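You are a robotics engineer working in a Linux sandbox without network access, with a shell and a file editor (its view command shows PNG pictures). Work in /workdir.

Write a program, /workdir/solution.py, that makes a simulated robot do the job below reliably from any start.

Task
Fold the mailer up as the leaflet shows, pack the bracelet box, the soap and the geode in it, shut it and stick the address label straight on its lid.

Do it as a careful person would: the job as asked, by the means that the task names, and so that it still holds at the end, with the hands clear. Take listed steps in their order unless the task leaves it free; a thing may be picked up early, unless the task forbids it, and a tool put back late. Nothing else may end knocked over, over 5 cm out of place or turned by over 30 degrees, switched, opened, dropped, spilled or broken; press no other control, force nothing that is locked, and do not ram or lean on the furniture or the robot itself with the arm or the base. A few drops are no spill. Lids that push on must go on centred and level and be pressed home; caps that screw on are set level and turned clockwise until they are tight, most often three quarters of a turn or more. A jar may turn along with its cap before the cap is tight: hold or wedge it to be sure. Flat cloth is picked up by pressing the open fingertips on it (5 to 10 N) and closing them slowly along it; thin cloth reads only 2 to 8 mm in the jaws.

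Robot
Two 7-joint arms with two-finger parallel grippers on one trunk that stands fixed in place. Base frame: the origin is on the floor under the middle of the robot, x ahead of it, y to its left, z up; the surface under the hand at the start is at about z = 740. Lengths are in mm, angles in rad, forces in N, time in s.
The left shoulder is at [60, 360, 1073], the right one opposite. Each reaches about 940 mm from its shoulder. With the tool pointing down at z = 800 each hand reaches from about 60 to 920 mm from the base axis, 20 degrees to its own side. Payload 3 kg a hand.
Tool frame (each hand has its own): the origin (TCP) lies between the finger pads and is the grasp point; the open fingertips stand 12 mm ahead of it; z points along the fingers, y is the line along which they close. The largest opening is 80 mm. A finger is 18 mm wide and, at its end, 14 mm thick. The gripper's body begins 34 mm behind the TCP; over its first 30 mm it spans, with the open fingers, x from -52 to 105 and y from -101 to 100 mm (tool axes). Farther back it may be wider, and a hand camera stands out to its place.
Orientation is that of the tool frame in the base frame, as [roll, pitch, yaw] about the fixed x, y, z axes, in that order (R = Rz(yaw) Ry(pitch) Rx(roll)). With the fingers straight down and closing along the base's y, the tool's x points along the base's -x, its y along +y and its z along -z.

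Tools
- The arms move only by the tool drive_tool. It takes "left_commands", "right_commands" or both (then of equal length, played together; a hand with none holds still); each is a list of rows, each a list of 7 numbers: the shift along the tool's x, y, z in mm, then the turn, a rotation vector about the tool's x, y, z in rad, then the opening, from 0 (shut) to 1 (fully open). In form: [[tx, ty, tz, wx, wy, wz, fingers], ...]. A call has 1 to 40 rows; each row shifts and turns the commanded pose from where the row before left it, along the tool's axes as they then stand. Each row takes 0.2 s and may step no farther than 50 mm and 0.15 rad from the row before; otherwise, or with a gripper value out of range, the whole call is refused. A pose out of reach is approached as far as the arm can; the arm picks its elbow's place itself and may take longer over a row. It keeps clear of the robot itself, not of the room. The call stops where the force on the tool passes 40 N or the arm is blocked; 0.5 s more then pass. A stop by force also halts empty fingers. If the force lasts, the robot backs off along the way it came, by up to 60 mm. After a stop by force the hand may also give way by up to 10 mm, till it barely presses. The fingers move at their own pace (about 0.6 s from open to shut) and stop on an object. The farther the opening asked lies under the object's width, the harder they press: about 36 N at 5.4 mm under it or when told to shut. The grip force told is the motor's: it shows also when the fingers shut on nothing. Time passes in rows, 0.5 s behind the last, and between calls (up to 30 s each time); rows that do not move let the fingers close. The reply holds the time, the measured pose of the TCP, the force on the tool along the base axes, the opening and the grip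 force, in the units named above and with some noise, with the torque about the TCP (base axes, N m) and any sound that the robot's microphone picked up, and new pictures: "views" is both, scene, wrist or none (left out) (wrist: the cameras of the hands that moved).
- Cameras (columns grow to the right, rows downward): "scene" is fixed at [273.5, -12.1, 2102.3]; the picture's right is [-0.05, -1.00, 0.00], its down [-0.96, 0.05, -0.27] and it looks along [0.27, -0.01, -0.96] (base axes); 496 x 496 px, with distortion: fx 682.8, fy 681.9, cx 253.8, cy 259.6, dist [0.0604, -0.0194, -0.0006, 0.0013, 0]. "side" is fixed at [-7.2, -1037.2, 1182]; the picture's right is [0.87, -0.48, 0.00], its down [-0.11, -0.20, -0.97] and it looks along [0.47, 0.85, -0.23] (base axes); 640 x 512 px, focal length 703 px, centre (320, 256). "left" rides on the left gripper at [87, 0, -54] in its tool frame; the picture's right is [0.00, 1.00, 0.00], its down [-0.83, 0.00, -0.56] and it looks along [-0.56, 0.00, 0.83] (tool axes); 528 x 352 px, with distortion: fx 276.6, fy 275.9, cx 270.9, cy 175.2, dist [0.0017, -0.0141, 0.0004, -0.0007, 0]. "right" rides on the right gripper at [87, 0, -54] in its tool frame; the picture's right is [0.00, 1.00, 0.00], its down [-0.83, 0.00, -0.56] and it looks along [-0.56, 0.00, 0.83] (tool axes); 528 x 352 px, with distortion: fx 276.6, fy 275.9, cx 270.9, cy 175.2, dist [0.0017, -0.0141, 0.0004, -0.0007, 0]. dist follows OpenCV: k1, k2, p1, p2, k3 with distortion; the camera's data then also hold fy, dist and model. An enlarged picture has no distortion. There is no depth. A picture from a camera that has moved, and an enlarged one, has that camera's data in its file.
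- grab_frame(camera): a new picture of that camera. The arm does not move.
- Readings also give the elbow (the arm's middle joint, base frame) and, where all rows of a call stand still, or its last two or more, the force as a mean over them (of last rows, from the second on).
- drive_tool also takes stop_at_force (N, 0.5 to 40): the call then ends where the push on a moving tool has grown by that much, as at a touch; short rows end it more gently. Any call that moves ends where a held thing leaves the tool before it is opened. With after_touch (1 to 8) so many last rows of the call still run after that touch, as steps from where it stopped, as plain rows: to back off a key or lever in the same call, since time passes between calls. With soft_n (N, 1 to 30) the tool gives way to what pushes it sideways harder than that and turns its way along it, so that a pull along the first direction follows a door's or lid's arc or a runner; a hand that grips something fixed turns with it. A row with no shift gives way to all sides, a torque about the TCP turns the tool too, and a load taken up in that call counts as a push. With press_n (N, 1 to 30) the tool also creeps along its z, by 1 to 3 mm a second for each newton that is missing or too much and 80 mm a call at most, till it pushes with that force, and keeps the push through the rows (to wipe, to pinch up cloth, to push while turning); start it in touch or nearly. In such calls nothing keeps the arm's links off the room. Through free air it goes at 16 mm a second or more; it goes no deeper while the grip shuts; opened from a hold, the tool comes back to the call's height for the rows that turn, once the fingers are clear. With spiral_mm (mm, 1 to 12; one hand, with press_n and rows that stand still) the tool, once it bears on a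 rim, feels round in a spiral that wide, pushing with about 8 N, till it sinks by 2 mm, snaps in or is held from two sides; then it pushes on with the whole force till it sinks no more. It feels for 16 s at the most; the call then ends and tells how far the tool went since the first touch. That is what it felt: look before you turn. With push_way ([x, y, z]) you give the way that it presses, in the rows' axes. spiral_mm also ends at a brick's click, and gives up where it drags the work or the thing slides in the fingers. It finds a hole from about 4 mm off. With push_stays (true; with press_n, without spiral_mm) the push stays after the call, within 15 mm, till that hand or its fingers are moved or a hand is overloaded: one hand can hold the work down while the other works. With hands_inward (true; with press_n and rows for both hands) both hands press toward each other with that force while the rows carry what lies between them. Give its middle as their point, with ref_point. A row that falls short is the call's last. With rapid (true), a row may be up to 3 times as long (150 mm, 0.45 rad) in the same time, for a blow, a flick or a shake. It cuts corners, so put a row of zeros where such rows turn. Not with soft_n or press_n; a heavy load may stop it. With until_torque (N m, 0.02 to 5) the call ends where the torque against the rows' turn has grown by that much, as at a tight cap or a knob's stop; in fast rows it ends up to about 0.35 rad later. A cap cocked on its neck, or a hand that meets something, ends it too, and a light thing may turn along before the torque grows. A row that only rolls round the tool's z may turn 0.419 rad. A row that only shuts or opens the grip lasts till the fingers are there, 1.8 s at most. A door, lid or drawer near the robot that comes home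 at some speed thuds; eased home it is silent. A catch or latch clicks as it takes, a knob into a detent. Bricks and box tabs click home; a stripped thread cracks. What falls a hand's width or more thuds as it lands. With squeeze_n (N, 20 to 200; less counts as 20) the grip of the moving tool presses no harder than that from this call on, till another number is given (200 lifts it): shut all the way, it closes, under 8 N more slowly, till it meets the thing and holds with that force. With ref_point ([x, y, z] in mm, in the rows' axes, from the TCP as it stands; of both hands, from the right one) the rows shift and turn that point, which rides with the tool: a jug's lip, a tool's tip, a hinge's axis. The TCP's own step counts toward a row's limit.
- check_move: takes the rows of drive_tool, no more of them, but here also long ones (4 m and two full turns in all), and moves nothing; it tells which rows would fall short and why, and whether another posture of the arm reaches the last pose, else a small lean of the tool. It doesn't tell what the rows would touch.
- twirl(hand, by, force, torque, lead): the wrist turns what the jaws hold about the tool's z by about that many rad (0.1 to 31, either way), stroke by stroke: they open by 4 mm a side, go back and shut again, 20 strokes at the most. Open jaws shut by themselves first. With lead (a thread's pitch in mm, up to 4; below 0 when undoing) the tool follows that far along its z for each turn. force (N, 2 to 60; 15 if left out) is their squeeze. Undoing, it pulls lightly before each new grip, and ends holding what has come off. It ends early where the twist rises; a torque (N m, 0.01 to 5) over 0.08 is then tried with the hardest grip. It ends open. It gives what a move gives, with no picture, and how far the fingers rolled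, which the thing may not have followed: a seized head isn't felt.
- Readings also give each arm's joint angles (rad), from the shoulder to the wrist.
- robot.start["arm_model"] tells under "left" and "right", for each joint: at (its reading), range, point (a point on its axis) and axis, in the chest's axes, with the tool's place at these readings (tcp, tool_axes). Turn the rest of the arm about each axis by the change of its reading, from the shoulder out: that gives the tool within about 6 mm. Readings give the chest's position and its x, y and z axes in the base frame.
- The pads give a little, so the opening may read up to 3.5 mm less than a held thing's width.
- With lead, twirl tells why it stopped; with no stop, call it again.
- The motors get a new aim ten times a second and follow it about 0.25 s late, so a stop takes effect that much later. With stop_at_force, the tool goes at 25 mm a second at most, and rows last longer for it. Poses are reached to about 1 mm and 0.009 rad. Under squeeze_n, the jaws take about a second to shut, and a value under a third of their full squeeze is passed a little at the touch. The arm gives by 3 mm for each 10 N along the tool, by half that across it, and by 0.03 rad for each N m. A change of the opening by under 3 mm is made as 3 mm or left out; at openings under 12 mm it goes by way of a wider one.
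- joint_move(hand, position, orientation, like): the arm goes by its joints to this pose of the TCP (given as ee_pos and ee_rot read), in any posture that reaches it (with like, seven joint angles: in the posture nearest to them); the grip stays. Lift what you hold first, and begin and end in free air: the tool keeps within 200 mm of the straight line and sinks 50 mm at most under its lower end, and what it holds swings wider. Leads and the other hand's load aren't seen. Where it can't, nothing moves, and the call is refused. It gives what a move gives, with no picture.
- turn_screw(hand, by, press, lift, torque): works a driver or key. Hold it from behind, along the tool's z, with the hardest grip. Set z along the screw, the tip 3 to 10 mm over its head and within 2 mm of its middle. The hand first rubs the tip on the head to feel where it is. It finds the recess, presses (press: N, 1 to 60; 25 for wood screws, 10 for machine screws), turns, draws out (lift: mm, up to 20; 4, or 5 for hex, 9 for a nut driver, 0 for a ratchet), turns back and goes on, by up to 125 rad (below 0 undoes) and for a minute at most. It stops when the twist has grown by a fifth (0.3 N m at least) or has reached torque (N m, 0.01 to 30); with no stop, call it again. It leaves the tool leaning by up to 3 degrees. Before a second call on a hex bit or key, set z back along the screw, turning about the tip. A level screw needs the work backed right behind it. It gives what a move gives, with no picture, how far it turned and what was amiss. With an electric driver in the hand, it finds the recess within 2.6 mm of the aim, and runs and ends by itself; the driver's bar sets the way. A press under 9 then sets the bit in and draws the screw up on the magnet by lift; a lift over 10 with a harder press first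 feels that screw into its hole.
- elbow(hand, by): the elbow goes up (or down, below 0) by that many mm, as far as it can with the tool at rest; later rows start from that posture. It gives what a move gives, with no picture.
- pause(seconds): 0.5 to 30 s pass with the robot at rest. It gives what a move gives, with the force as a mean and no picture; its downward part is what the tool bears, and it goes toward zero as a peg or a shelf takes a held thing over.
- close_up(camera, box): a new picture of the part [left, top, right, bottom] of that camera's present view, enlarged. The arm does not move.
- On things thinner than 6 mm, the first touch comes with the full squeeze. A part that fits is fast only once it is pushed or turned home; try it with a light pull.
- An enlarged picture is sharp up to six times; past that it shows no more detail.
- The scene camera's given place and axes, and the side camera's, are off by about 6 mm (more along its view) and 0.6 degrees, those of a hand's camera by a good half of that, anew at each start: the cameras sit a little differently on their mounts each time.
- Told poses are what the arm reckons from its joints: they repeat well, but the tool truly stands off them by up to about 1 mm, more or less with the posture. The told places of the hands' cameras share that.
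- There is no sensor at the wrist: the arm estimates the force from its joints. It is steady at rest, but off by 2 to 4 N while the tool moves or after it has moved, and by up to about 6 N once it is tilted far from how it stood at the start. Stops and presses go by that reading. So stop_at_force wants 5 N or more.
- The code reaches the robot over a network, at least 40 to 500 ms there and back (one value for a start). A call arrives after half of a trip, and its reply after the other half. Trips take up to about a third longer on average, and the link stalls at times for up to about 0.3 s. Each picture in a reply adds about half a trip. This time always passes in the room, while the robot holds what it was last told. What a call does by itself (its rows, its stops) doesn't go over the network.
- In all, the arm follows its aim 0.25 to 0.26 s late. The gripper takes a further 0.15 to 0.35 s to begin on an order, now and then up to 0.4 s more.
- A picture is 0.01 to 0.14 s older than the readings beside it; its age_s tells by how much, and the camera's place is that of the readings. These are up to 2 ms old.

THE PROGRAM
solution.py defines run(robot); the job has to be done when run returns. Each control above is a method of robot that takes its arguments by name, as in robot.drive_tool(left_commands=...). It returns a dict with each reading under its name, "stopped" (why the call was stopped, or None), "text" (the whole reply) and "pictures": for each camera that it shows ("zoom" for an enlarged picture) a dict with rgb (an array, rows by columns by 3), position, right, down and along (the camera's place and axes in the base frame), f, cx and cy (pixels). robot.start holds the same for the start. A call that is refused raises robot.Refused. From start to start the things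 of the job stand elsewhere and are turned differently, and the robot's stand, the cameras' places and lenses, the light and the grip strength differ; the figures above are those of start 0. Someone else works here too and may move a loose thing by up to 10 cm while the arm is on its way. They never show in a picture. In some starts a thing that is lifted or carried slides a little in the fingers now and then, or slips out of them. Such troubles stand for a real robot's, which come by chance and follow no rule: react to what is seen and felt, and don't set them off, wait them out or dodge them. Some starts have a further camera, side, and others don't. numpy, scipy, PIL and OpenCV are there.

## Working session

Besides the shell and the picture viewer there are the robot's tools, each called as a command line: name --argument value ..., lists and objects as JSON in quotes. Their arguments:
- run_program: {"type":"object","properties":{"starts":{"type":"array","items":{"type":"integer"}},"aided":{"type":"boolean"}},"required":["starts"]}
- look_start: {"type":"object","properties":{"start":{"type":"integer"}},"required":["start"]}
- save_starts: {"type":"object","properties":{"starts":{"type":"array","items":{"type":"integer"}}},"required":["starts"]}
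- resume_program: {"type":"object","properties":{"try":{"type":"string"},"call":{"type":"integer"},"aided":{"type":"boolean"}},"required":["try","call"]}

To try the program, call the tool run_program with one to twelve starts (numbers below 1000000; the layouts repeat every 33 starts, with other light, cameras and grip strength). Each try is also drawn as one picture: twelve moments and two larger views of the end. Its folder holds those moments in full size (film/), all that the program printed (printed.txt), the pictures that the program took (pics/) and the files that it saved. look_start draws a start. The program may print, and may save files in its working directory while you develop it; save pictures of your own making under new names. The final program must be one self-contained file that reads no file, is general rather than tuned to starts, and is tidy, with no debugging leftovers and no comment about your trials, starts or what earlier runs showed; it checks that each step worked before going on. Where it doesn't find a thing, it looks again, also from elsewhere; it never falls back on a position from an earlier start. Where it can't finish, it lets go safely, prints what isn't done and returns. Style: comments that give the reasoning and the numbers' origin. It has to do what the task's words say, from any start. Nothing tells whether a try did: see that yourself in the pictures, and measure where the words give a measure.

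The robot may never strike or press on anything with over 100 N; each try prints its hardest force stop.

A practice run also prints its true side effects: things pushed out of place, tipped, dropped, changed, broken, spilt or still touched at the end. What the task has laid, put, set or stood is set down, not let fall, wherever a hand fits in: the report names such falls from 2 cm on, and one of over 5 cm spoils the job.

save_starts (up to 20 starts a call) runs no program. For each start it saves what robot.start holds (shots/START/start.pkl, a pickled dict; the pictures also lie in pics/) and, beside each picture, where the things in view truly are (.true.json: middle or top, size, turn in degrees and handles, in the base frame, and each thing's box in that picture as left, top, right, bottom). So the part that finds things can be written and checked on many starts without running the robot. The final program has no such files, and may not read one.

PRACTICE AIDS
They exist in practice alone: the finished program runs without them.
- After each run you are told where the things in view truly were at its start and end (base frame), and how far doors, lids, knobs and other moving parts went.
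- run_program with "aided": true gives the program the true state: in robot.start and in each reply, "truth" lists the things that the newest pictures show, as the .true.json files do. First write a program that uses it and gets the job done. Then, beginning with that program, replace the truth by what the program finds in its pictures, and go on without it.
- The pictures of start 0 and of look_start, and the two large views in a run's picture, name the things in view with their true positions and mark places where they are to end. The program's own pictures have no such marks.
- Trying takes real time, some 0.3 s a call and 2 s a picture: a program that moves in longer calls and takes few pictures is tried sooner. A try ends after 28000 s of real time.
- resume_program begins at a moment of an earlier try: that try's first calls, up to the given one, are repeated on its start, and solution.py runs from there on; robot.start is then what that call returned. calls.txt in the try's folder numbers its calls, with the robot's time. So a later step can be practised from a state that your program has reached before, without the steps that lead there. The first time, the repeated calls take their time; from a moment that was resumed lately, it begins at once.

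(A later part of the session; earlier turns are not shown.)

```bash
cd /workdir && cat src/a_geometry.py src/c_motion.py
```

```text
"""Folds a flat mailer, packs three goods in it, shuts it and sticks the address label on.

Lengths are in mm and angles in degrees. The mailer's frame has its origin on the table under
the middle of the base, u toward the right wall, v toward the lid and z up.

The mailer is followed by fitting a hinged model of it to its outline in the pictures. Each step
looks, acts, looks again and is repeated if the model does not show what the step was for.
"""
from itertools import islice

import cv2
import numpy as np
from scipy import ndimage
from scipy.spatial.transform import Rotation

HANDS = ('left', 'right')
HAND_ON = {-1: 'left', 1: 'right'}      # the hand on the -u and the +u side, lid away from the robot
OUTWARD = {'left': 1, 'right': -1}      # each hand's own side along the robot's y
SHOULDER = {'left': np.array([60., 360.]), 'right': np.array([60., -360.])}
TABLE = 740.                            # as told; the hands feel for it where a millimetre matters


class Trouble(Exception):
    """A step did not go as it should."""


class Knock(Trouble):
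    """The robot stopped a move because a hand met something."""


# ---------------------------------------------------------------- poses

def sin(a):
    return np.sin(np.radians(a))


def cos(a):
    return np.cos(np.radians(a))


def unit(a):
    return np.array([cos(a), sin(a)])


def bearing(d):
    return np.degrees(np.arctan2(d[1], d[0]))


def wrap(a, low=-180., span=360.):
    return (a - low) % span + low


def ramp(a, *knots):
    """Piecewise linear function of a through the points x0, y0, x1, y1, ..."""
    return float(np.interp(a, knots[0::2], knots[1::2]))


def rotation(vector):
    return cv2.Rodrigues(np.radians(np.asarray(vector, float)))[0]


def pose(p, R=np.eye(3)):
    M = np.eye(4)
    M[:3, :3], M[:3, 3] = R, p
    return M


def flat(x, y, yaw, z=TABLE):
    return pose([x, y, z], rotation([0, 0, yaw]))


def apply(M, points):
    return np.asarray(points, float) @ M[:3, :3].T + M[:3, 3]


def moved(M, shift):
    return pose(M[:3, 3] + shift, M[:3, :3])


def raised(M, dz):
    return moved(M, [0, 0, dz])


def down(camera, lean_to=0., lean=0.):
    """A hand that points down, its camera toward the bearing `camera`, its top leant toward `lean_to`."""
    return rotation(lean * np.array([-sin(lean_to), cos(lean_to), 0])) @ rotation([0, 0, camera]) @ np.diag([1., -1, -1])


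def tip(p, R, x=0., y=0.):
    """The tool pose that puts the point (x, y) of the fingertips' end plane at p."""
    return pose(np.asarray(p, float) - R @ [x, y, 12], R)


def finger_edge(p, R, toward, opening):
    """The tool pose that puts the outer bottom edge of the finger facing `toward` at p."""
    return tip(p, R, y=np.sign(R[:2, 1] @ toward) * (opening / 2 + 14))


def hand_balls(opening):
    """The hand as balls (x, y, z, radius) in the tool frame, sized from pictures of it."""
    balls = [(0, s * (opening / 2 + y), z, r) for s in (1, -1) for y, z, r in ((7, 3, 9), (10, -10, 9), (16, -25, 11))]
    balls += [(0, y, -54, 21) for y in np.linspace(-80, 80, 9)] + [(0, y, -82, 27) for y in np.linspace(-75, 75, 7)]
    balls += [(92, 0, -67, 19), (70, 0, -82, 9), (50, 0, -95, 9), (-40, 0, -65, 17), (-40, 0, -82, 17)]
    balls += [(3, -55, -135, 30), (0, 0, -135, 46), (0, 0, -170, 46), (0, 0, -205, 54), (0, 0, -245, 54)]
    return np.array(balls, float)


def box_distance(frame, half, points):
    q = np.abs((points - frame[:3, 3]) @ frame[:3, :3]) - half
    return np.linalg.norm(np.maximum(q, 0), axis=-1) + np.minimum(q.max(-1), 0)


# ---------------------------------------------------------------- the mailer's model

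CARD = 3.
SIDE = {-1: 'left ', 1: 'right '}


def cut_blank():
    """name: (parent, point on the crease, way out from the crease, outline), measured on the flat blank."""
    def both(half):
        return half + [(-u, v) for u, v in half[::-1]]
    panels = {
        'base': (None, None, None, both([(93, -54), (93, 54)])),
        'front': ('base', (0, -54), (0, -1), both([(90.5, -111.5), (90.5, -54)])),
        'back': ('base', (0, 54), (0, 1), both([(90.5, 54), (90.5, 111.5)])),
        'lid': ('back', (0, 111.5), (0, 1), both([(82.5, 111.5), (82.5, 215.5)])),
        'tuck': ('lid', (0, 215.5), (0, 1), both([(77, 215.5), (77, 245), (75.5, 253), (71, 260), (63, 265.2), (53, 266.8)]))}
    ear = [(90, 56.8), (135.2, 56.8), (139.2, 61), (139.2, 93.5), (114.3, 107.7), (90, 109.3)]
    wing = [(81.3, 114), (89.7, 115.2), (97.7, 118.8), (105.4, 124.5), (114.5, 134), (123.5, 146.5), (130.4, 158.5),
            (130.4, 191.5), (81.3, 209.2)]
    for s, side in SIDE.items():
        for name, parent, outline in (
                ('back ear', 'back', ear), ('front ear', 'front', [(u, -v) for u, v in ear]), ('wing', 'lid', wing),
                ('outer', 'base', [(93, -55.3), (151, -55.3), (151, 55.3), (93, 55.3)]),
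                ('top', side + 'outer', [(151, -51.2), (158, -51), (158, 51), (151, 51.2)]),
                ('inner', side + 'top', [(158, -51), (213.2, -47.9), (213.2, 47.9), (158, 51)])):
            panels[side + name] = (parent, (s * outline[0][0], 0), (s, 0), [(s * u, v) for u, v in outline])
    return panels


PANELS = cut_blank()
OUTLINE = {name: np.c_[panel[3], np.full(len(panel[3]), CARD / 2)] for name, panel in PANELS.items()}


def rim_samples(name):
    """Points along a panel's rim, with the rim's outward normal and whether the rim is a crease there."""
    corners = OUTLINE[name]
    creases = [(point, way) for other, (parent, point, way, _) in PANELS.items() if parent and name in (other, parent)]
    rows = []
    for a, b in zip(corners, np.roll(corners, -1, 0)):
        length = np.linalg.norm(b - a)
        normal = np.cross(b - a, [0, 0, 1]) / length
        normal *= np.sign(normal @ (a - corners.mean(0)))
        crease = any(abs(normal[:2] @ way) > .99 and abs((a[:2] - point) @ way) < 1.5 for point, way in creases)
        count = int(length // 6)
        rows += [[*(a + (b - a) * (i + .5) / count), *normal, crease] for i in range(count)]
    return np.array(rows)


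RIM = {name: rim_samples(name) for name in PANELS}
BLANK_POINTS = np.vstack([rim[::3, :3] for rim in RIM.values()])


def frame_of(state):
    """A mailer's state is a dict of x, y, yaw and the fold angle of each panel that is not flat."""
    return flat(state['x'], state['y'], state['yaw'])


def panel_frames(state):
    frames = {'base': frame_of(state)}
    for name, (parent, point, way, _) in PANELS.items():
        if parent:
            frames[name] = frames[parent]
            if state.get(name):
                R = rotation(np.array([way[1], -way[0], 0]) * state[name])
                hinge = np.array([*point, CARD / 2])
                frames[name] = frames[parent] @ pose(hinge - R @ hinge, R)
    return frames


def panel_boxes(state):
    return [(frame @ pose((OUTLINE[name].max(0) + OUTLINE[name].min(0)) / 2), np.ptp(OUTLINE[name], axis=0) / 2 + [0, 0, CARD / 2])
            for name, frame in panel_frames(state).items()]


def middle_of(state):
    points = np.vstack([apply(frame, OUTLINE[name]) for name, frame in panel_frames(state).items()])
    return (points.max(0) + points.min(0)) / 2


# ---------------------------------------------------------------- the room

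class Room:
    """What is known to stand on the table, and how far a hand is from it."""
    CELL = 5.
    GRID = plane((650, 0), 760, CELL, TABLE)
    CLUTTER_HEIGHT = 250.               # taken for whatever hides the table and is not part of the job

    def __init__(self):
        self.mailer = None
        self.label = None
        self.goods = {}
        self.edge = None
        self.clutter = None

    def chart(self, views):
        """Finds the table's front edge and how far each place is from where no view shows bare table."""
        x, y = self.GRID[..., 0], self.GRID[..., 1]
        bare = np.zeros(x.shape, bool)
        for view in views:
            wood = (view.red > .05) & (view.red < .25) & (view.blue > -.5) & (view.light > .25)
            wood &= view.red + view.blue < -.05         # the floor is redder than the table
            bare |= view.sample((wood & view.clear) | view.teal, self.GRID) > .5
        share = ndimage.minimum_filter1d(bare[:, (y[0] > -200) & (y[0] < 450)].mean(1), 13, origin=-6)
        self.edge = float(x[np.argmax(share > .6), 0])
        for centre, radius in [(good[:2, 3], 75) for good in self.goods.values()] + [(self.feeder()[0][:2, 3], 135)]:
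            bare |= np.hypot(x - centre[0], y - centre[1]) < radius
        bare |= (x < self.edge + 25) | (y < self.label[1, 3]) & (x < self.label[0, 3] + 120)
        hidden = ndimage.binary_opening(~ndimage.binary_opening(bare, iterations=2), iterations=2)
        self.clutter = ndimage.distance_transform_edt(~hidden) * self.CELL

    def feeder(self):
        """The feeder's box, lengthened by the label that stands out of it."""
        overhang = LABEL[1] / 2
        return (self.label @ pose([(FEEDER[0] - overhang) / 2, 0, -FEEDER[2] / 2]),
                np.array([FEEDER[0] + overhang, FEEDER[1], FEEDER[2]]) / 2)

    def fixed_gaps(self, points):
        """Distances from the things that must stay where they are."""
        gaps = np.full(points.shape[:-1], 1e3)
        if self.label is not None:
            gaps = box_distance(*self.feeder(), points)
        if self.clutter is not None:
            cells = np.clip(np.rint((points[..., :2] - self.GRID[0, 0, :2]) / self.CELL).astype(int), 0, len(self.GRID) - 1)
            over = np.maximum(points[..., 2] - TABLE - self.CLUTTER_HEIGHT, 0)
            gaps = np.minimum(gaps, np.hypot(self.clutter[cells[..., 0], cells[..., 1]], over))
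        return gaps

    def goods_gaps(self, points, but=None):
        gaps = np.full(points.shape[:-1], 1e3)
        for name, frame in self.goods.items():
            if name != but:
                half = np.array(GOODS[name]) / 2
                gaps = np.minimum(gaps, box_distance(raised(frame, half[2]), half, points))
        return gaps

    def gaps(self, balls):
        """The least distance from anything, for each set of balls."""
        points = balls[..., :3]
        gaps = np.minimum.reduce([self.fixed_gaps(points), self.goods_gaps(points), points[..., 2] - TABLE])
        for frame, half in panel_boxes(self.mailer) if self.mailer else ():
            gaps = np.minimum(gaps, box_distance(frame, half, points))
        return (gaps - balls[..., 3]).min(-1)


def balls_at(P, opening, load=None):
    balls = hand_balls(opening) if load is None else np.vstack([hand_balls(opening), load])
    return np.c_[apply(P, balls[:, :3]), balls[:, 3]]


def gaps_between(a, b):
    apart = np.linalg.norm(a[..., :, None, :3] - b[..., None, :, :3], axis=-1)
    return (apart - a[..., :, None, 3] - b[..., None, :, 3]).min((-1, -2))


# ---------------------------------------------------------------- the arms

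def turn_between(A, B):
    return Rotation.from_matrix(A[:3, :3].T @ B[:3, :3]).as_rotvec()


def blend(hand, A, B):
    """Poses from A to B, 12 mm and 2.5 degrees apart at most, rolling the way that the wrist can."""
    def parts(P):
        top = -P[:3, 2]
        lean = np.degrees(np.arccos(np.clip(top[2], -1, 1))) * np.r_[unit(bearing(top) + 90), 0]
        camera = bearing(rotation(-lean) @ P[:3, 0])
        return np.r_[P[:3, 3], lean, wrap(camera, -40 if hand == 'left' else 40)]     # the last joint's range
    a, b = parts(A), parts(B)
    count = max(np.linalg.norm(b[:3] - a[:3]) / 12, (np.linalg.norm(b[3:6] - a[3:6]) + abs(b[6] - a[6])) / 2.5, 1)
    return [pose(p[:3], rotation(p[3:6]) @ down(p[6])) for p in np.linspace(a, b, int(np.ceil(count)) + 1)[1:]]


class Arms:
    """Drives the hands: along given paths for the work, round obstacles in between."""

    def __init__(self, robot, room):
        self.robot, self.room = robot, room
        self.readings = dict(robot.start)
        self.jaws = {hand: min(80., self.opening(hand)) for hand in HANDS}
        self.aim = {hand: self.pose(hand) for hand in HANDS}
        self.load = dict.fromkeys(HANDS)            # balls round what a hand carries

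    def pose(self, hand):
        return pose(self.readings[hand + '_ee_pos'], Rotation.from_euler('xyz', self.readings[hand + '_ee_rot']).as_matrix())

    def opening(self, hand):
        return float(self.readings[hand + '_opening'])

    def give(self, hand):
        """How far the hand is held off its aim: the arm yields by about 0.4 mm for each newton."""
        return self.pose(hand)[:3, 3] - self.aim[hand][:3, 3]

    def balls(self, hand):
        return balls_at(self.pose(hand), self.opening(hand), self.load[hand])

    def joints(self, hand, angles):
        """A point on each joint's axis, and the axes, at these joint angles."""
        model = self.robot.start['arm_model'][hand]
        M, points, axes = pose(self.readings['chest position'], np.transpose(self.readings['chest axes'])), [], []
        for point, axis, at, angle in zip(model['point'], model['axis'], model['at'], angles):
            points.append(apply(M, point))
            axes.append(M[:3, :3] @ axis)
            R = rotation(np.degrees(angle - at) * np.array(axis))
            M = M @ pose(point - R @ point, R)
        return np.array(points), np.array(axes)

    def forearm(self, hand):
        """Balls along the forearm, from the wrist's middle (fifth joint) to the elbow (fourth), with the room that the robot keeps."""
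        points = self.joints(hand, self.readings[hand + '_joint angles'])[0]
        return np.c_[np.linspace(points[4], points[3], 6), np.full(6, 80.)]

    def spread_elbow(self, hand):
        """Swings an elbow outward, the tool at rest, if it has crept inward.

        Each forearm bulges by 130 mm on its inner side. With the elbows out the bulges face the chest and not each other."""
        outward = unit(bearing(self.pose(hand)[:2, 3] - SHOULDER[hand]) + 90 * OUTWARD[hand])
        low, high = np.transpose(self.robot.start['arm_model'][hand]['range'])
        at = {'position': self.readings[hand + '_ee_pos'], 'orientation': self.readings[hand + '_ee_rot']}

        def out(angles):
            return (self.joints(hand, angles)[0][3, :2] - SHOULDER[hand]) @ outward
        postures = [np.array(self.readings[hand + '_joint angles'])]
        if out(postures[0]) > 50:
            return
        while out(postures[-1]) < 100 and len(postures) < 60:
            points, axes = self.joints(hand, postures[-1])
            idle = .05 * np.linalg.svd(np.c_[axes, np.cross(points, axes) / 500].T)[2][-1]        # leaves the tool in place
            angles = max(postures[-1] + idle, postures[-1] - idle, key=out)
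            if out(angles) <= out(postures[-1]) or min((angles - low).min(), (high - angles).min()) < .1:
                break
            postures.append(angles)
        for angles in postures[:0:-10][::-1]:       # in short moves, so that the tool strays by a few mm only
            try:
                self.note(self.robot.joint_move(hand=hand, like=angles.tolist(), **at))
            except self.robot.Refused:
                break

    def note(self, reply):
        self.readings.update(reply)
        return reply

    def pause(self, seconds):
        self.note(self.robot.pause(seconds=seconds))

    def rows(self, tracks, indices):
        """The robot's commands that lead from the present aim through these entries (pose, opening) of the tracks."""
        commands = {}
        for hand, track in tracks.items():
            A, commands[hand + '_commands'] = self.aim[hand], []
            for P, opening in (track[min(index, len(track) - 1)] for index in indices):
                row = *A[:3, :3].T @ (P[:3, 3] - A[:3, 3]), *turn_between(A, P), opening / 80
                commands[hand + '_commands'].append([float(c) for c in row])
                A = P
        return commands

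    def play(self, tracks, **options):
        """Drives along the tracks, one entry a row. Returns whether a held thing left the fingers."""
        length = max(map(len, tracks.values()))
        for first in range(0, length, 40):
            indices = range(first, min(first + 40, length))
            reply = self.note(self.robot.drive_tool(**self.rows(tracks, indices), **options))
            for hand, track in tracks.items():
                self.aim[hand], self.jaws[hand] = track[min(indices[-1], len(track) - 1)]
            short = 'out of reach' in reply['text'] and max(np.linalg.norm(self.give(hand)) for hand in tracks) > 12
            if reply['stopped'] or short:
                if 'held thing' in (reply['stopped'] or ''):
                    self.aim.update({hand: self.pose(hand) for hand in tracks})
                    return True
                self.aim = {hand: self.pose(hand) for hand in HANDS}        # a stop slackens both arms
                raise Knock(reply['stopped']) if reply['stopped'] else Trouble('a hand did not reach its place')
        return False

    def can_play(self, tracks):
        length = max(map(len, tracks.values()))
        indices = np.linspace(length - 1, 0, min(length, 12), endpoint=False).astype(int)[::-1]
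        return 'fall short' not in self.robot.check_move(**self.rows(tracks, indices))['text']

    def move(self, paths, step=10., jaws=None, **options):
        """Straight through the given poses, `step` mm a row, the hands keeping pace with each other."""
        paths = {hand: path if isinstance(path, list) else [path] for hand, path in paths.items()}
        jaws = {**self.jaws, **(jaws or {})}
        tracks = {hand: [] for hand in paths}
        at = dict(self.aim)
        for index in range(max(map(len, paths.values()))):
            to = {hand: path[min(index, len(path) - 1)] for hand, path in paths.items()}
            count = int(np.ceil(max(max(np.linalg.norm(to[hand][:3, 3] - at[hand][:3, 3]) / step,
                                        np.linalg.norm(turn_between(at[hand], to[hand])) / .1, 1) for hand in paths)))
            for hand in paths:
                A, shift, turn = at[hand], to[hand][:3, 3] - at[hand][:3, 3], np.degrees(turn_between(at[hand], to[hand]))
                tracks[hand] += [(pose(A[:3, 3] + t * shift, A[:3, :3] @ rotation(t * turn)), jaws[hand])
                                 for t in np.arange(1, count + 1) / count]
            at = to
        if self.play(tracks, **options):
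            # Card that slides out from between the fingers ends a call as a dropped thing does.
            if any(self.load[hand] is not None for hand in paths):
                raise Trouble('the thing slipped out of the fingers')
            self.move(at, step, jaws, **options)

    def grip(self, hand, opening, **options):
        self.move({hand: self.aim[hand]}, jaws={hand: opening}, **options)

    def land(self, places, depth):
        """Comes down on the places, slowly at the end since the arm stops late, and aims `depth` below them.

        An arm that aims straight down also pushes away from its shoulder, with a third of the force. That is all
        the friction there is between card and table, so the aim is drawn toward the shoulder to cancel it."""
        self.move({hand: raised(P, 4.5) for hand, P in places.items()}, 8)
        aims = {**self.aim, **{hand: moved(P, depth * np.r_[.3 * unit(bearing(SHOULDER[hand] - P[:2, 3])), -1])
                               for hand, P in places.items()}}
        try:
            self.move({hand: aims[hand] for hand in places}, 1.2 if depth < 3 else 1.5)
        except Knock:       # the table is so hard that even this touch can trip the force stop
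            self.move(aims, 1.2)

    def feel(self, places):
        """Touches down on the places and returns by how much each lies higher than thought."""
        self.land(places, 2.5)
        for _ in range(2):
            short = {hand: raised(self.aim[hand], -1.5) for hand in places if self.give(hand)[2] < 1.2}
            if short:
                self.move(short, 1.5)
        return {hand: self.pose(hand)[2, 3] - P[2, 3] for hand, P in places.items()}

    def routes(self, hand, goal, opening, other=None):
        """Tracks to the goal that keep clear of the room and of the balls `other`: the roomy ones first, shortest first."""
        start, before = self.aim[hand], self.jaws[hand]

        def gaps(track):
            balls = np.array([balls_at(P, jaws, self.load[hand]) for P, jaws in track])
            return np.minimum(self.room.gaps(balls), 1e3 if other is None else gaps_between(balls, other))

        def leg(A, B, jaws):
            track = [(P, jaws) for P in blend(hand, A, B)] if A is not B else []
            return track, gaps(track) if track else []

        def doors(P):
            """Ways out of a tight place: none, back along the fingers, up, and out to the hand's own side."""
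            shifts = [-70 * P[:3, 2]] + [[0, OUTWARD[hand] * y, z] for y, z in ((0, 40), (0, 100), (0, 180), (0, 270), (120, 20), (140, 140))]
            return [P] + [moved(P, shift) for shift in shifts if P[2, 3] + shift[2] < TABLE + 400]

        if other is not None and gaps_between(balls_at(goal, opening), other) < 2:
            return
        ends = gaps([(start, before), (goal, opening)])
        ways = [(A, B, out, into) for ins in [[(B, leg(B, goal, opening)) for B in doors(goal)]]
                for A, out in ((A, leg(start, A, before)) for A in doors(start)) for B, into in ins]
        tight = []
        for A, B, out, into in sorted(ways, key=lambda way: 12 * len(way[2][0] + way[3][0]) + np.linalg.norm((way[0] - way[1])[:3, 3])):
            legs = out, leg(A, B, opening), into
            track, found = [row for part in legs for row in part[0]], np.concatenate([part[1] for part in legs])
            # 25 mm are kept where possible; near its ends the way may be as tight as they are.
            need = np.repeat([min(25, ends[0] - 3), 25, min(25, ends[1] - 3)], [len(part[0]) for part in legs])
            index = np.arange(len(track))
            slack = (found - np.minimum.reduce([need, ends[0] - 3 + 3 * index, ends[1] - 3 + 3 * index[::-1]])).min()
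            # A stop takes 0.25 s to act: 12 mm a row keeps a blow small; three times that only far from everything.
            near = ndimage.minimum_filter1d(found, 5) < 55
            track = [row for k, row in enumerate(track) if near[k] or k % 3 == 2 or k >= len(track) - 2]
            if slack >= 0:
                yield track
            elif found.min() >= min(2, ends.min() - 3):
                tight.append((slack, track))
        yield from (track for _, track in sorted(tight, key=lambda way: -way[0]))

    def travel(self, goals, jaws=None):
        """Takes the hands through free air to their goals, together if they can, else one after the other."""
        jaws = {**self.jaws, **(jaws or {})}
        if len(goals) == 2:
            tracks = {hand: next(self.routes(hand, goals[hand], jaws[hand]), None) for hand in HANDS}
            if all(tracks.values()):
                length = max(map(len, tracks.values()))
                apart = gaps_between(*(np.array([balls_at(*tracks[hand][min(index, len(tracks[hand]) - 1)], self.load[hand])
                                                 for index in range(length)]) for hand in HANDS))
                if apart[-1] > 2 and apart.min() > min(45, apart[0] - 3, apart[-1] - 3) and self.can_play(tracks):
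                    return self.arrive(tracks)

        def other(hand):
            return np.vstack([self.balls(opposite(hand)), self.forearm(opposite(hand))])
        for hand in sorted(goals, key=lambda hand: -gaps_between(balls_at(goals[hand], jaws[hand]), other(hand))):
            routes = islice(self.routes(hand, goals[hand], jaws[hand], other(hand)), 10)
            track = next((track for track in routes if self.can_play({hand: track})), None)
            if track is None:
                raise Trouble(f'no clear way for the {hand} hand')
            self.arrive({hand: track})

    def arrive(self, tracks):
        """Plays the tracks, then counts on from where the hands truly are, so that the arm's standing error drops out."""
        if self.play(tracks):
            raise Trouble('the thing slipped out of the fingers')
        for hand in tracks:
            self.spread_elbow(hand)
        for attempt in range(3):
            self.aim.update({hand: self.pose(hand) for hand in tracks})
            off = {hand: max(np.linalg.norm(self.aim[hand][:3, 3] - track[-1][0][:3, 3]),
                             200 * np.linalg.norm(turn_between(self.aim[hand], track[-1][0]))) for hand, track in tracks.items()}
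            if max(off.values()) < 5:
                return
            if max(off.values()) > 60 or attempt == 2:
                raise Trouble(f'the {max(off, key=off.get)} hand did not reach its place')
            self.move({hand: track[-1][0] for hand, track in tracks.items()}, 8)

    def withdraw(self):
        """Lets go of any card and draws both hands back along their fingers."""
        self.pause(.5)
        for hand in HANDS:
            self.aim[hand] = self.pose(hand)
            if self.room.gaps(self.balls(hand)) < 30:
                if self.load[hand] is None and 1 < self.opening(hand) < 40:
                    self.grip(hand, self.opening(hand) + 40)
                self.move({hand: raised(self.aim[hand] @ pose([0, 0, -45]), 10)}, 5)
                self.aim[hand] = self.pose(hand)


def opposite(hand):
    return HANDS[hand == 'left']


def reach_left(hand, P):
    """How much farther the arm could stretch at this pose.

    Its wrist gets 720 mm from the shoulder and lies 207 mm behind the tool's origin, 88 mm off the tool's axis."""
    arm = P[:3, 3] - 207 * P[:3, 2] - [*SHOULDER[hand], 1073]
    return 720 - np.hypot(arm @ P[:3, 2], np.linalg.norm(np.cross(arm, P[:3, 2])) - 88)


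def camera_pose(hand, target, side, elevation, distance):
    """The tool pose whose camera looks at the target from the bearing `side`, or as nearly so as the arm allows."""
    eye = np.asarray(target) + distance * np.r_[cos(elevation) * unit(side), sin(elevation)]
    eye[0] = max(eye[0], 300)                       # in front of the chest
    arm = eye[:2] - SHOULDER[hand]
    eye[:2] -= arm * max(0, 1 - 650 / np.linalg.norm(arm))
    side, elevation = bearing(eye - target), bearing([np.linalg.norm((eye - target)[:2]), eye[2] - target[2]])
    R = down(side, side, 56 - elevation)            # the camera looks 34 degrees off the fingers' line
    return pose(eye - R @ [87, 0, -54], R)
```

```bash
cd /workdir && cat src/d_plan.py; sed -n 1,200p src/e_steps.py
```

```text
# ---------------------------------------------------------------- hand poses in the mailer's frame

LID_CREASE = np.array([54., 59.])       # (v, z) of the lid's crease once the back wall stands
LID_TOP, WALL_TOP = 60.5, 61.
EARS = {1: 'back ear', -1: 'front ear'}
EAR_CORNER = (114.3, 107.7)             # on the flat blank; the highest point of an ear whose wall leans out
PALM = 46.5                             # from the fingertips
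LID_LENGTH, TUCK_LENGTH, WALL_LENGTH = 104., 51.3, 57.5
SQUEEZE_JAWS = {'left': 0., 'right': 80.}
LABEL_PLACE = np.array([12., 2.])       # the leaflet shows the label a little right of the lid's middle


def holding(v, toward, lean):
    """Open fingertips on the flat card at v, the hand leant out of the way toward +v or -v."""
    return tip([0, v, CARD], down(90 * toward, 90 * toward, lean), x=8)


def underneath(v, z, toward, lean):
    """The upper edge of open fingertips at (v, z), reaching in under a panel from +v or -v."""
    return tip([0, v, z], down(90 * toward, 90 * toward, lean), x=-8)


def at_edge(crease, way, length, angle, push):
    """The flat outer side of an open finger against the cut edge of a panel that stands at `angle`, aimed `push` into it."""
    radius = length - push
    point = [25, crease + way * (radius * cos(angle) + .9 * sin(angle)), CARD / 2 + radius * sin(angle) - .9 * cos(angle)]
    return finger_edge(point, down(180), [0, -way], 80)


def under_front(angle, lean, overlap, length=WALL_LENGTH):
    """Fingers under the front wall, `overlap` past its edge."""
    edge = np.array([-54 - length * cos(angle) - 1.5 * sin(angle), 1.5 + length * sin(angle) - 1.5 * cos(angle)])
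    slope = max(angle, 90 - lean)
    return underneath(*(edge + overlap * np.array([cos(slope), -sin(slope)])), -1, lean)


def under_back(angle, radius, most=50):
    """Fingers at an angle and radius about the back wall's crease, leant as far as the camera clears the table."""
    height = radius * sin(angle)
    return underneath(54 + radius * cos(angle), height, 1, min(most, ramp(height, 11, 24, 45, 43, 58, 50)))


def at_ear(s, t, angle, gap=0.):
    """Closed fingers behind an ear (s: side, t: 1 back, -1 front). Behind a back ear they dodge the lid's wing."""
    if t > 0:
        camera, lean_to, lean, z, offset = (np.interp(angle, (0, 45, 90, 135), values) for values in (
            (-45, -60, -75, -90), (-25, -30, -50, -70), (40, 38, 25, 25), (34, 34, 30, 22), (21, 16, 16, 15)))
    else:
        camera, lean_to, lean, z, offset = -90, 0, 12, ramp(angle, 0, 33, 135, 30), ramp(angle, 0, 15, 45, 17, 135, 15)
    if s < 0:
        camera, lean_to = 180 - camera, 180 - lean_to
    point = np.array([90, 54 + .14 * z]) + 38 * unit(-angle) + (offset + gap) * unit(90 - angle)
    return tip([s * point[0], t * point[1], z], down(camera, lean_to, lean))


def on_side(s, u, v, z):
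    """Fingertips that press down on side s, the hand turned and leant to leave room for the other one."""
    return tip([s * u, v, z], down(90 - 90 * s, 90 - 90 * s, 8))


def beside_flap(s, u, z, lean=0., opening=80., v=0.):
    """The inward finger's outer edge at (u, z) on side s, the hand leant outward."""
    return finger_edge([s * u, v, z], down(-90, 90 - 90 * s, lean), [-s, 0], opening)


def past_flap_tip(outer, top, inner, overlap, lean):
    """(u, z) of a finger that lies against a side flap with these folds, `overlap` past its tip."""
    total = outer + top + inner
    return (np.array([93, 1.5]) + 58 * unit(outer) + 7 * unit(outer + top) + 55.2 * unit(total)
            + 1.5 * unit(total - 90) - overlap * unit(max(total, 90 - lean)))


def at_wing(s, angle, gap=0.):
    """Closed fingers, coming from the side, with their corner 37 mm out on a wing of the upright lid."""
    radius = ramp(angle, 0, 36, 30, 30, 60, 26, 90, 27, 120, 36, 150, 41)
    offset = ramp(angle, 0, 15.5, 30, 14, 60, 9, 90, 3, 120, 9, 150, 14) + gap
    point = np.array([81.3, 56]) + radius * unit(-angle) + offset * unit(90 - angle)
    return tip([s * point[0], point[1], 122], down(90 - 90 * s, 90 - 90 * s, 70))


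def astride_nose(rise, tuck, opening=None, lean=None):
    """One fingertip on the lid, which stands `rise` over shut, and one on the tuck flap. Also gives the opening."""
    def way(angle):
        return unit(180 - angle)
    on_lid = LID_CREASE + 75 * way(rise) + 1.5 * way(rise + 90)
    on_tuck = LID_CREASE + LID_LENGTH * way(rise) + 22 * way(rise - tuck) + 1.5 * way(rise - tuck + 90)
    opening = np.linalg.norm(on_lid - on_tuck) if opening is None else opening
    lean = bearing(on_lid - on_tuck) if lean is None else lean
    return tip([0, *(on_lid - opening / 2 * unit(lean))], down(180, -90, lean)), opening


def at_label(skew, back, z):
    """In the label's frame: the right hand at its near right corner, turned `skew` from its length toward the robot.

    19 mm before the feeder the lower finger clears the peel bar; leant 52 degrees the hand clears the table."""
    return tip([*([-19, -30] + back * unit(-90 - skew)), z], down(180 - skew, -90 - skew, 52))


def laying_label(skew, height, back=0.):
    """The right hand with the label's corner `height` over the lid and its far end at its place."""
    free = np.array([76, -42]) @ unit(-skew)        # how far the label stands out of the fingers
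    corner = LABEL_PLACE + [32, -19] + (np.sqrt(free ** 2 - height ** 2) - free + back) * unit(-skew)
    return tip([*corner, LID_TOP + height], down(-90 - skew, -skew, 59))


# ---------------------------------------------------------------- where to work

def stance(poses, outline):
    return np.vstack([balls_at(P, opening) for P, opening in poses] + [np.c_[outline, np.zeros(len(outline))]])


# The farthest that hands and card stand out while the front and back walls are folded (lid to the left) ...
WALL_STANCE = stance([(at_edge(-54, -1, WALL_LENGTH, 0, -8), 80), (under_front(17, 26, 8, 72), 80),
                      (under_front(70, 35, 10, 75), 80), (at_edge(215.5, 1, TUCK_LENGTH, 0, -8), 80),
                      (underneath(285, 12, 1, 24), 80)], BLANK_POINTS)
# ... while the ears and side walls are (lid away from the robot), with the circle that the flaps sweep in the turn to there ...
SIDE_STANCE = stance([(P, opening) for s in SIDE for P, opening in (
    (moved(at_ear(s, 1, 0, 16), [25 * s, 0, 0]), 0), (at_ear(s, 1, 45), 0), (beside_flap(s, 224, 0), 80),
    (beside_flap(s, 225, 52, 15, v=-14), 80))],
    [[*(222 * unit(a)), 0] for a in (*range(-10, 110, 6), *range(170, 290, 6))])
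# ... and while the box is packed, shut and labelled.
LID_STANCE = stance([(moved(at_wing(s, angle, 15), [u * s, 0, 0]), 0) for s in SIDE for angle in (0, 80) for u in (0, 45)]
                    + [(laying_label(0, 18, back), 13) for back in (0, 50)],
                    [[135 * s, v, 0] for s in SIDE for v in (-75, 110)])


def stance_gap(room, balls, frame):
    return (room.fixed_gaps(apply(frame, balls[:, :3])) - balls[:, 3]).min()


def work_place(room, balls, yaw, liked_y, ys):
    """The place on the table, within both arms' reach, that leaves the stance the most room."""
    nearest = max(470., room.edge + 75)
    liked_x = np.clip(room.edge + 130, 520, 570)

    def worth(place):
        gap = stance_gap(room, balls, flat(*place, yaw))
        return min(gap, 20) + .25 * min(gap, 45) - .05 * abs(place[0] - liked_x) - .04 * abs(place[1] - liked_y)
    x, y = max(((x, y) for x in np.arange(nearest, max(nearest, 610) + 1, 10) for y in ys), key=worth)
    return {'x': x, 'y': float(y), 'yaw': float(yaw)}


def squeezes(sector):
    """Pairs of points on opposite edges (right hand's, left hand's) for a blank turned near `sector`."""
    if sector % 180:
        pairs = [((u, v), (-u, v)) for u, v in ((139.2, 78), (213.2, 0), (130.4, 175), (139.2, -78))]
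    else:
        pairs = [((s * a, -111.5), (s * b, v)) for a, b, v in ((28, 28, 266.8), (50, 106, 202)) for s in SIDE]
    return [pair if sector in (-90, 0) else pair[::-1] for pair in pairs]


def squeezing(pair, push):
    """Both hands' poses with a finger's flat side on the table against each of a pair of edges.

    The right hand reaches over the card with open jaws and uses its outer finger: that keeps its body off the feeder.
    Both lean a little, since a fingertip that comes down flat jars the arm."""
    across = bearing(np.subtract(pair[1], pair[0]))
    return {'right': tip([*(pair[0] + push * unit(across)), .7], down(across + 90, across + 180, 3), y=-40),
            'left': tip([*(pair[1] - push * unit(across)), 0], down(across + 90, across + 180, 2), y=-14)}


def squeeze_stance(pair):
    return stance([(P, SQUEEZE_JAWS[hand]) for hand, P in squeezing(pair, -9).items()], BLANK_POINTS[::2])


def between(a, b, count):
    """Frames of a blank that slides and turns about its centre of area from state a to state b."""
    centre = np.array([0, 60., 0])
    start, end = (apply(frame_of(state), centre) for state in (a, b))
    turn = wrap(b['yaw'] - a['yaw'])
    return [flat(*(start + t * (end - start))[:2], a['yaw'] + t * turn) @ pose(-centre) for t in np.linspace(0, 1, count)]


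def slide_cost(room, frames, pair, mind_goods):
    balls = squeeze_stance(pair)
    points = np.array([apply(frame, balls[:, :3]) for frame in frames])
    gaps = np.minimum(room.fixed_gaps(points), room.goods_gaps(points)) if mind_goods else room.fixed_gaps(points)
    margins = [(gaps - balls[:, 3]).min(1), np.array([apply(frame, [0, 60, 0])[0] for frame in frames]) - room.edge - 35]
    for (hand, P), point in zip(squeezing(pair, -9).items(), pair):
        finger = np.array([apply(frame, [*point, 0])[0] for frame in frames])
        middle = np.array([(frame @ P)[:2, 3] for frame in frames])
        # Fingers stay on the table, in front of the trunk and within the 814 mm that an upright hand reaches.
        margins += [finger - room.edge + 5, middle[:, 0] - 310, 800 - np.linalg.norm(middle - SHOULDER[hand], axis=1)]
    margins = np.array(margins)
    return (np.maximum(30 - margins, 0) ** 2 + 30 * np.maximum(6 - margins, 0) ** 2).sum(0).mean()


def plan_slides(room, start, goal, mind_goods=True):
    """Slides (pair of edges, end state) that take the flat blank to the goal, a quarter turn at most each."""
    yaw = wrap(start['yaw'])
    sign = int(np.sign(yaw))
    sectors = [sign * turn for turn in range(90 * int(np.ceil(max(abs(yaw) - 58, 0) / 90)), -1, -90)]

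    def leg(a, b, sector, count):
        frames = between(a, b, count)
        cost, pair = min((slide_cost(room, frames, pair, mind_goods) + 10 * rank, pair)
                         for rank, pair in enumerate(squeezes(sector)))
        return cost + .002 * ((a['x'] - b['x']) ** 2 + (a['y'] - b['y']) ** 2), pair

    ways = [(0., start, [])]
    for sector in sectors:
        stops = [goal]
        if sector:
            stops = [{'x': x, 'y': y, 'yaw': sector - sign * turn} for turn in (35, 45, 55)
                     for x in room.edge + np.arange(60, 320, 30) for y in np.arange(-160., 240, 30)]
            stops = sorted(stops, key=lambda stop: leg(stop, stop, sector, 1)[0] + leg(stop, stop, sector - sign * 90, 1)[0] + .001 * sum(
                (stop[k] - end[k]) ** 2 for k in 'xy' for end in (start, goal)))[:14]
        reached = []
        for stop in stops:
            options = [(cost, slides, leg(at, stop, sector, 9)) for cost, at, slides in ways]
            cost, slides, (more, pair) = min(options, key=lambda option: option[0] + option[2][0])
            reached.append((cost + more, stop, slides + [(pair, stop)]))
        ways = reached
    return ways[0][2]


def work_places(room):
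    """Where the walls, the sides and the lid are folded. The feeder and the room's other things decide."""
    return {'walls': work_place(room, WALL_STANCE, 0, -70, range(-130, 150, 10)),
            'sides': work_place(room, SIDE_STANCE, -90, 30, range(-30, 210, 10)),
            'lid': work_place(room, LID_STANCE, -90, 30, range(-30, 210, 10))}


def ground_in_use(room, slides, places):
    """Distance of each place of the room's grid from where card or a low part of a hand will pass."""
    used = np.zeros(room.GRID.shape[:2], np.uint8)

    def mark(frame, balls):
        cells = (apply(frame, balls[:, :3])[:, 1::-1] - room.GRID[0, 0, 1::-1]) / room.CELL
        cv2.fillConvexPoly(used, cv2.convexHull(np.int32(cells[balls[:, 3] == 0])), 1)
        for cell, ball in zip(cells, balls):
            if ball[2] - ball[3] < 32:
                cv2.circle(used, tuple(int(c) for c in cell), int(ball[3] / room.CELL + 1), 1, -1)
    at = room.mailer
    mark(frame_of(at), stance([], BLANK_POINTS))
    for pair, stop in slides:
        for frame in between(at, stop, 9):
            mark(frame, squeeze_stance(pair))
        at = stop
    for place, balls in zip(places.values(), (WALL_STANCE, SIDE_STANCE, LID_STANCE)):
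        mark(frame_of(place), balls)
    return ndimage.distance_transform_edt(used == 0) * room.CELL


def parking_place(room, name, near, in_use):
    """Bare table out of the work's way, well within the left arm's reach and clear of the other goods."""
    points = room.GRID
    reach = np.linalg.norm(points[..., :2] - SHOULDER['left'], axis=-1)
    radius = np.hypot(*GOODS[name][:2]) / 2
    margin = np.minimum.reduce([
        in_use - radius, room.fixed_gaps(points) - 100, room.goods_gaps(points, name) - radius - 15,
        points[..., 0] - room.edge - radius + 10, 780 - reach, points[..., 0] - 330])
    worth = np.minimum(margin, 30) - .01 * np.linalg.norm(points[..., :2] - near, axis=-1)
    return points[np.unravel_index(np.argmax(worth), worth.shape)][:2]


# ---------------------------------------------------------------- the job

# Where each good is set down (u, v), how high the fingertips then are, and whether it is held across its length.
# The knuckles must stay 3 mm off the side walls, the hand's body over them, and the fingers over the bracelet box.
PACKING = {'bracelet box': (-24., 3., 20.5, False), 'soap': (22., 28., 25., True), 'geode': (25., -18., 25., True)}
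PACKING_LEAN = 12.                      # toward the robot, so that the hand stays off the open lid
SIDE_VIEW = (105, 46, 420)
TOUCH = 8.                              # N, twice the error of the force reading in motion
GOODS_GRIP = 20.                        # N, the least there is: the bracelet box is a light carton


class Job:
    """The steps of the leaflet.

    A crease springs back to about 0.6 of the angle it was held at for five seconds, so whatever is to stand
    square is folded to 140 degrees or more. The box weighs little and follows any finger that slides on it,
    so one hand holds it while the other folds, or the two push against each other."""

    def __init__(self, robot):
        self.robot = robot
        self.room = Room()
        self.arms = Arms(robot, self.room)
        self.cameras = {name: Camera(name) for name in ('scene', *HANDS)}
        self.overview = self.places = self.in_use = self.before = self.skew = None
        self.carried = None             # the good in the left hand, and its pose in the tool frame
        self.loose = set()              # the creases whose angles are followed in the pictures

    # ------------------------------------------------------------ looking

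    def frame(self):
        return frame_of(self.room.mailer)

    def angle(self, name):
        return self.room.mailer.get(name, 0.)

    def is_at(self, place, distance, turn):
        x, y, yaw = (self.room.mailer[key] - value for key, value in self.places[place].items())
        return np.hypot(x, y) < distance and abs(wrap(yaw)) < turn

    def expect(self, changes):
        """Notes what a move should have done. The next look weighs that against the state before it."""
        self.before = self.before or self.room.mailer
        self.room.mailer = {**self.room.mailer, **changes}
        self.loose |= set(changes) & set(PANELS)

    def view(self, camera, around=None):
        """A new picture; for the scene camera, of the 700 mm around a place if one is given."""
        if around is None:
            picture = self.robot.grab_frame(camera=camera)['pictures'][camera]
        else:
            pixel, depth = self.overview.project(around)
            size = np.array(self.overview.shape[::-1]) - 1
            half = min(350 * self.overview.focal[0] / depth, size.min() / 2)
            pixel = np.clip(pixel, half, size - half)
            picture = self.robot.close_up(camera=camera, box=[int(c) for c in (*pixel - half, *pixel + half)])['pictures']['zoom']
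        return View(picture, self.cameras[camera], np.vstack([self.arms.balls(hand) for hand in HANDS]))

    def stand_by(self, **places):
        """Takes hands to where their cameras see the mailer: bearing on the hand's own side, elevation, distance."""
        target = middle_of(self.room.mailer) * [1, 1, 0] + [0, 0, TABLE + 45]
        self.arms.travel({hand: camera_pose(hand, target, OUTWARD[hand] * turn, *rest) for hand, (turn, *rest) in places.items()},
                         {hand: 80. for hand in places if self.arms.load[hand] is None})

    def look(self, hands=HANDS, held=False):
        """Measures the mailer anew. Where the other hand holds it, only its folds can have changed."""
        spread = {name: 3. if name.endswith('top') else 12. for name in sorted(self.loose)}     # a wall's top is too narrow to see
        spread.update({} if held else {'x': 12., 'y': 12., 'yaw': 5.})
        for place in (SIDE_VIEW, (125, 52, 420), (85, 56, 420)):
            self.stand_by(**dict.fromkeys(hands, place))
            views = [self.view('scene', middle_of(self.room.mailer))] + [self.view(hand) for hand in hands]
            guesses = [self.room.mailer] + [self.before] * bool(self.before)
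            if not self.loose:
                guesses += filter(None, [find_blank(views)])
            state = follow(views, guesses, spread)
            if state:
                self.room.mailer, self.before = state, None
                return views
        raise Trouble('the mailer is not seen as it should be')

    def scan(self):
        """Pictures of the whole table, each set from elsewhere than the last."""
        for x, y, turn in ((430, 330, 180), (420, 180, 200), (520, 470, 150), (600, 260, 180)):
            self.arms.travel({hand: tip([x, OUTWARD[hand] * y, TABLE + 320], down(OUTWARD[hand] * turn)) for hand in HANDS},
                             dict.fromkeys(HANDS, 80.))
            yield [self.view(camera) for camera in self.cameras]

    def note_good(self, name, views):
        place = spot_good(views, name)
        if place is not None:
            seen = [frame for frame in (measure_good(view, name, place) for view in views[::-1]) if frame is not None]
            self.room.goods[name] = seen[0] if seen else flat(*place, 0)
        return place is not None

    def survey(self, attempt):
        """Finds everything, and corrects the cameras' places on the flat blank, seen from several sides."""
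        room, cameras = self.room, list(self.cameras.values())
        spread = {'x': 20., 'y': 20., 'yaw': 5.}
        for views in self.scan():
            self.overview = views[0]
            blank = find_blank(views)
            if blank:
                break
        else:
            raise Trouble('the mailer is not found')
        room.mailer = fit_edges(views, blank, spread, cameras)[0]
        far, aside, near, behind = (90, 38, 470), (70, 45, 430), (140, 58, 230), (180, 66, 420)
        for left, right in ((behind, far), (near, aside), (far, behind), (aside, near), (SIDE_VIEW, SIDE_VIEW)):
            self.stand_by(left=left, right=right)
            views += [self.view(hand) for hand in HANDS]
        views.append(self.view('scene'))
        room.mailer = fit_edges(views, room.mailer, spread, cameras)[0]
        if min(agreement([view], room.mailer) for view in views[3:]) < .85:
            raise Trouble('the mailer moved while it was being measured')
        scans = self.scan()
        while True:
            labels = [label for label in map(find_label, views) if label is not None]
            if all([self.note_good(name, views) for name in GOODS]) and labels:
                break
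            more = next(scans, None)
            if more is None:
                raise Trouble('not all of the goods and the label are found')
            views += more
        room.label = labels[0]
        room.chart(views)
        self.places = work_places(room)
        return True

    # ------------------------------------------------------------ the goods

    def grasp_of(self, name, good, packing):
        """The pose and opening with the most room around the fingers."""
        lengthwise = packing and PACKING[name][3]
        arm = good[:2, 3] - SHOULDER['left']
        lean = ramp(np.linalg.norm(arm), 770, 0, 815, 8, 900, 28)       # leaning back gains reach
        options = []
        for camera in bearing(good[:, int(lengthwise)]) + np.array([90, 270]):
            R = down(camera, camera, PACKING_LEAN) if packing and not self.in_box(good) else down(camera, bearing(-arm), lean)
            P = tip([*good[:2, 3], TABLE + (17.5 if self.in_box(good) else 9)], R)
            for spare in (22, 12):
                opening = min(80., GOODS[name][lengthwise] + spare)
                balls = balls_at(P, opening)
                gap = (np.minimum(self.room.goods_gaps(balls[:, :3], name), self.room.fixed_gaps(balls[:, :3])) - balls[:, 3]).min()
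                options.append((min(gap, 6) + spare / 10 - max(abs(wrap(camera - 170)) - 80, 0), P, opening))
        return max(options, key=lambda option: option[0])[1:]

    def in_box(self, good):
        u, v = (np.linalg.inv(self.frame()) @ good)[:2, 3]
        return self.angle('front') > 45 and abs(u) < 85 and abs(v) < 53

    def seek_good(self, name):
        for views in self.scan():
            if self.note_good(name, views):
                return
        raise Trouble(f'the {name} is not found')

    def take(self, name, packing):
        """Picks a good up with the left hand, looking at it again from just above, as it may have been moved."""
        room, arms = self.room, self.arms
        if name not in room.goods:
            self.seek_good(name)
        for height in (100, 100, 130, 100, 160):
            thought = room.goods[name]
            grasp, opening = self.grasp_of(name, thought, packing)
            arms.travel({'left': raised(grasp, height + 60 * self.in_box(thought))}, {'left': 80.})
            good = measure_good(self.view('left'), name, thought[:2, 3])
            if good is None:
                self.seek_good(name)
                continue
            room.goods[name] = good
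            if np.linalg.norm(good[:2, 3] - thought[:2, 3]) < 15 and abs(wrap(bearing(good[:, 0]) - bearing(thought[:, 0]), -90, 180)) < 35:
                break
        else:
            raise Trouble(f'the {name} is not seen well enough to be taken')
        grasp, opening = self.grasp_of(name, good, packing)
        del room.goods[name]
        arms.travel({'left': raised(grasp, 70 if self.in_box(good) else 35)}, {'left': opening})
        arms.move({'left': grasp}, 5, stop_at_force=TOUCH)
        arms.grip('left', 0., squeeze_n=GOODS_GRIP)
        if not GOODS[name][0] - 8 < arms.opening('left') < GOODS[name][1] + 8:
            arms.grip('left', opening)
            raise Trouble(f'the {name} is not in the jaws')
        self.carried = name, np.linalg.inv(grasp) @ good
        arms.load['left'] = np.c_[apply(self.carried[1], [[0, s * (GOODS[name][1] / 2 - 22), 14] for s in SIDE]), [28, 28]]
        arms.move({'left': raised(grasp, 75 if self.in_box(good) else 50)})

    def slid_by(self):
        """How far the carried good has slid in the fingers, as a level shift."""
        name, held = self.carried
        if self.arms.opening('left') < GOODS[name][0] - 8:
            raise Trouble(f'the {name} slipped out of the fingers')
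        thought = self.arms.pose('left') @ held
        good = measure_good(self.view('left'), name, thought[:2, 3], thought[2, 3])
        along = unit(bearing(self.arms.pose('left')[:, 0]))     # the jaws leave it free only this way
        return np.zeros(3) if good is None else np.r_[along * (along @ (good - thought)[:2, 3]), 0]

    def put(self, path):
        """Brings the carried good down along the path, or till it touches, and opens the jaws just enough."""
        arms, above = self.arms, self.arms.aim['left'][2, 3]
        try:
            arms.move({'left': path}, 5, stop_at_force=TOUCH)
```

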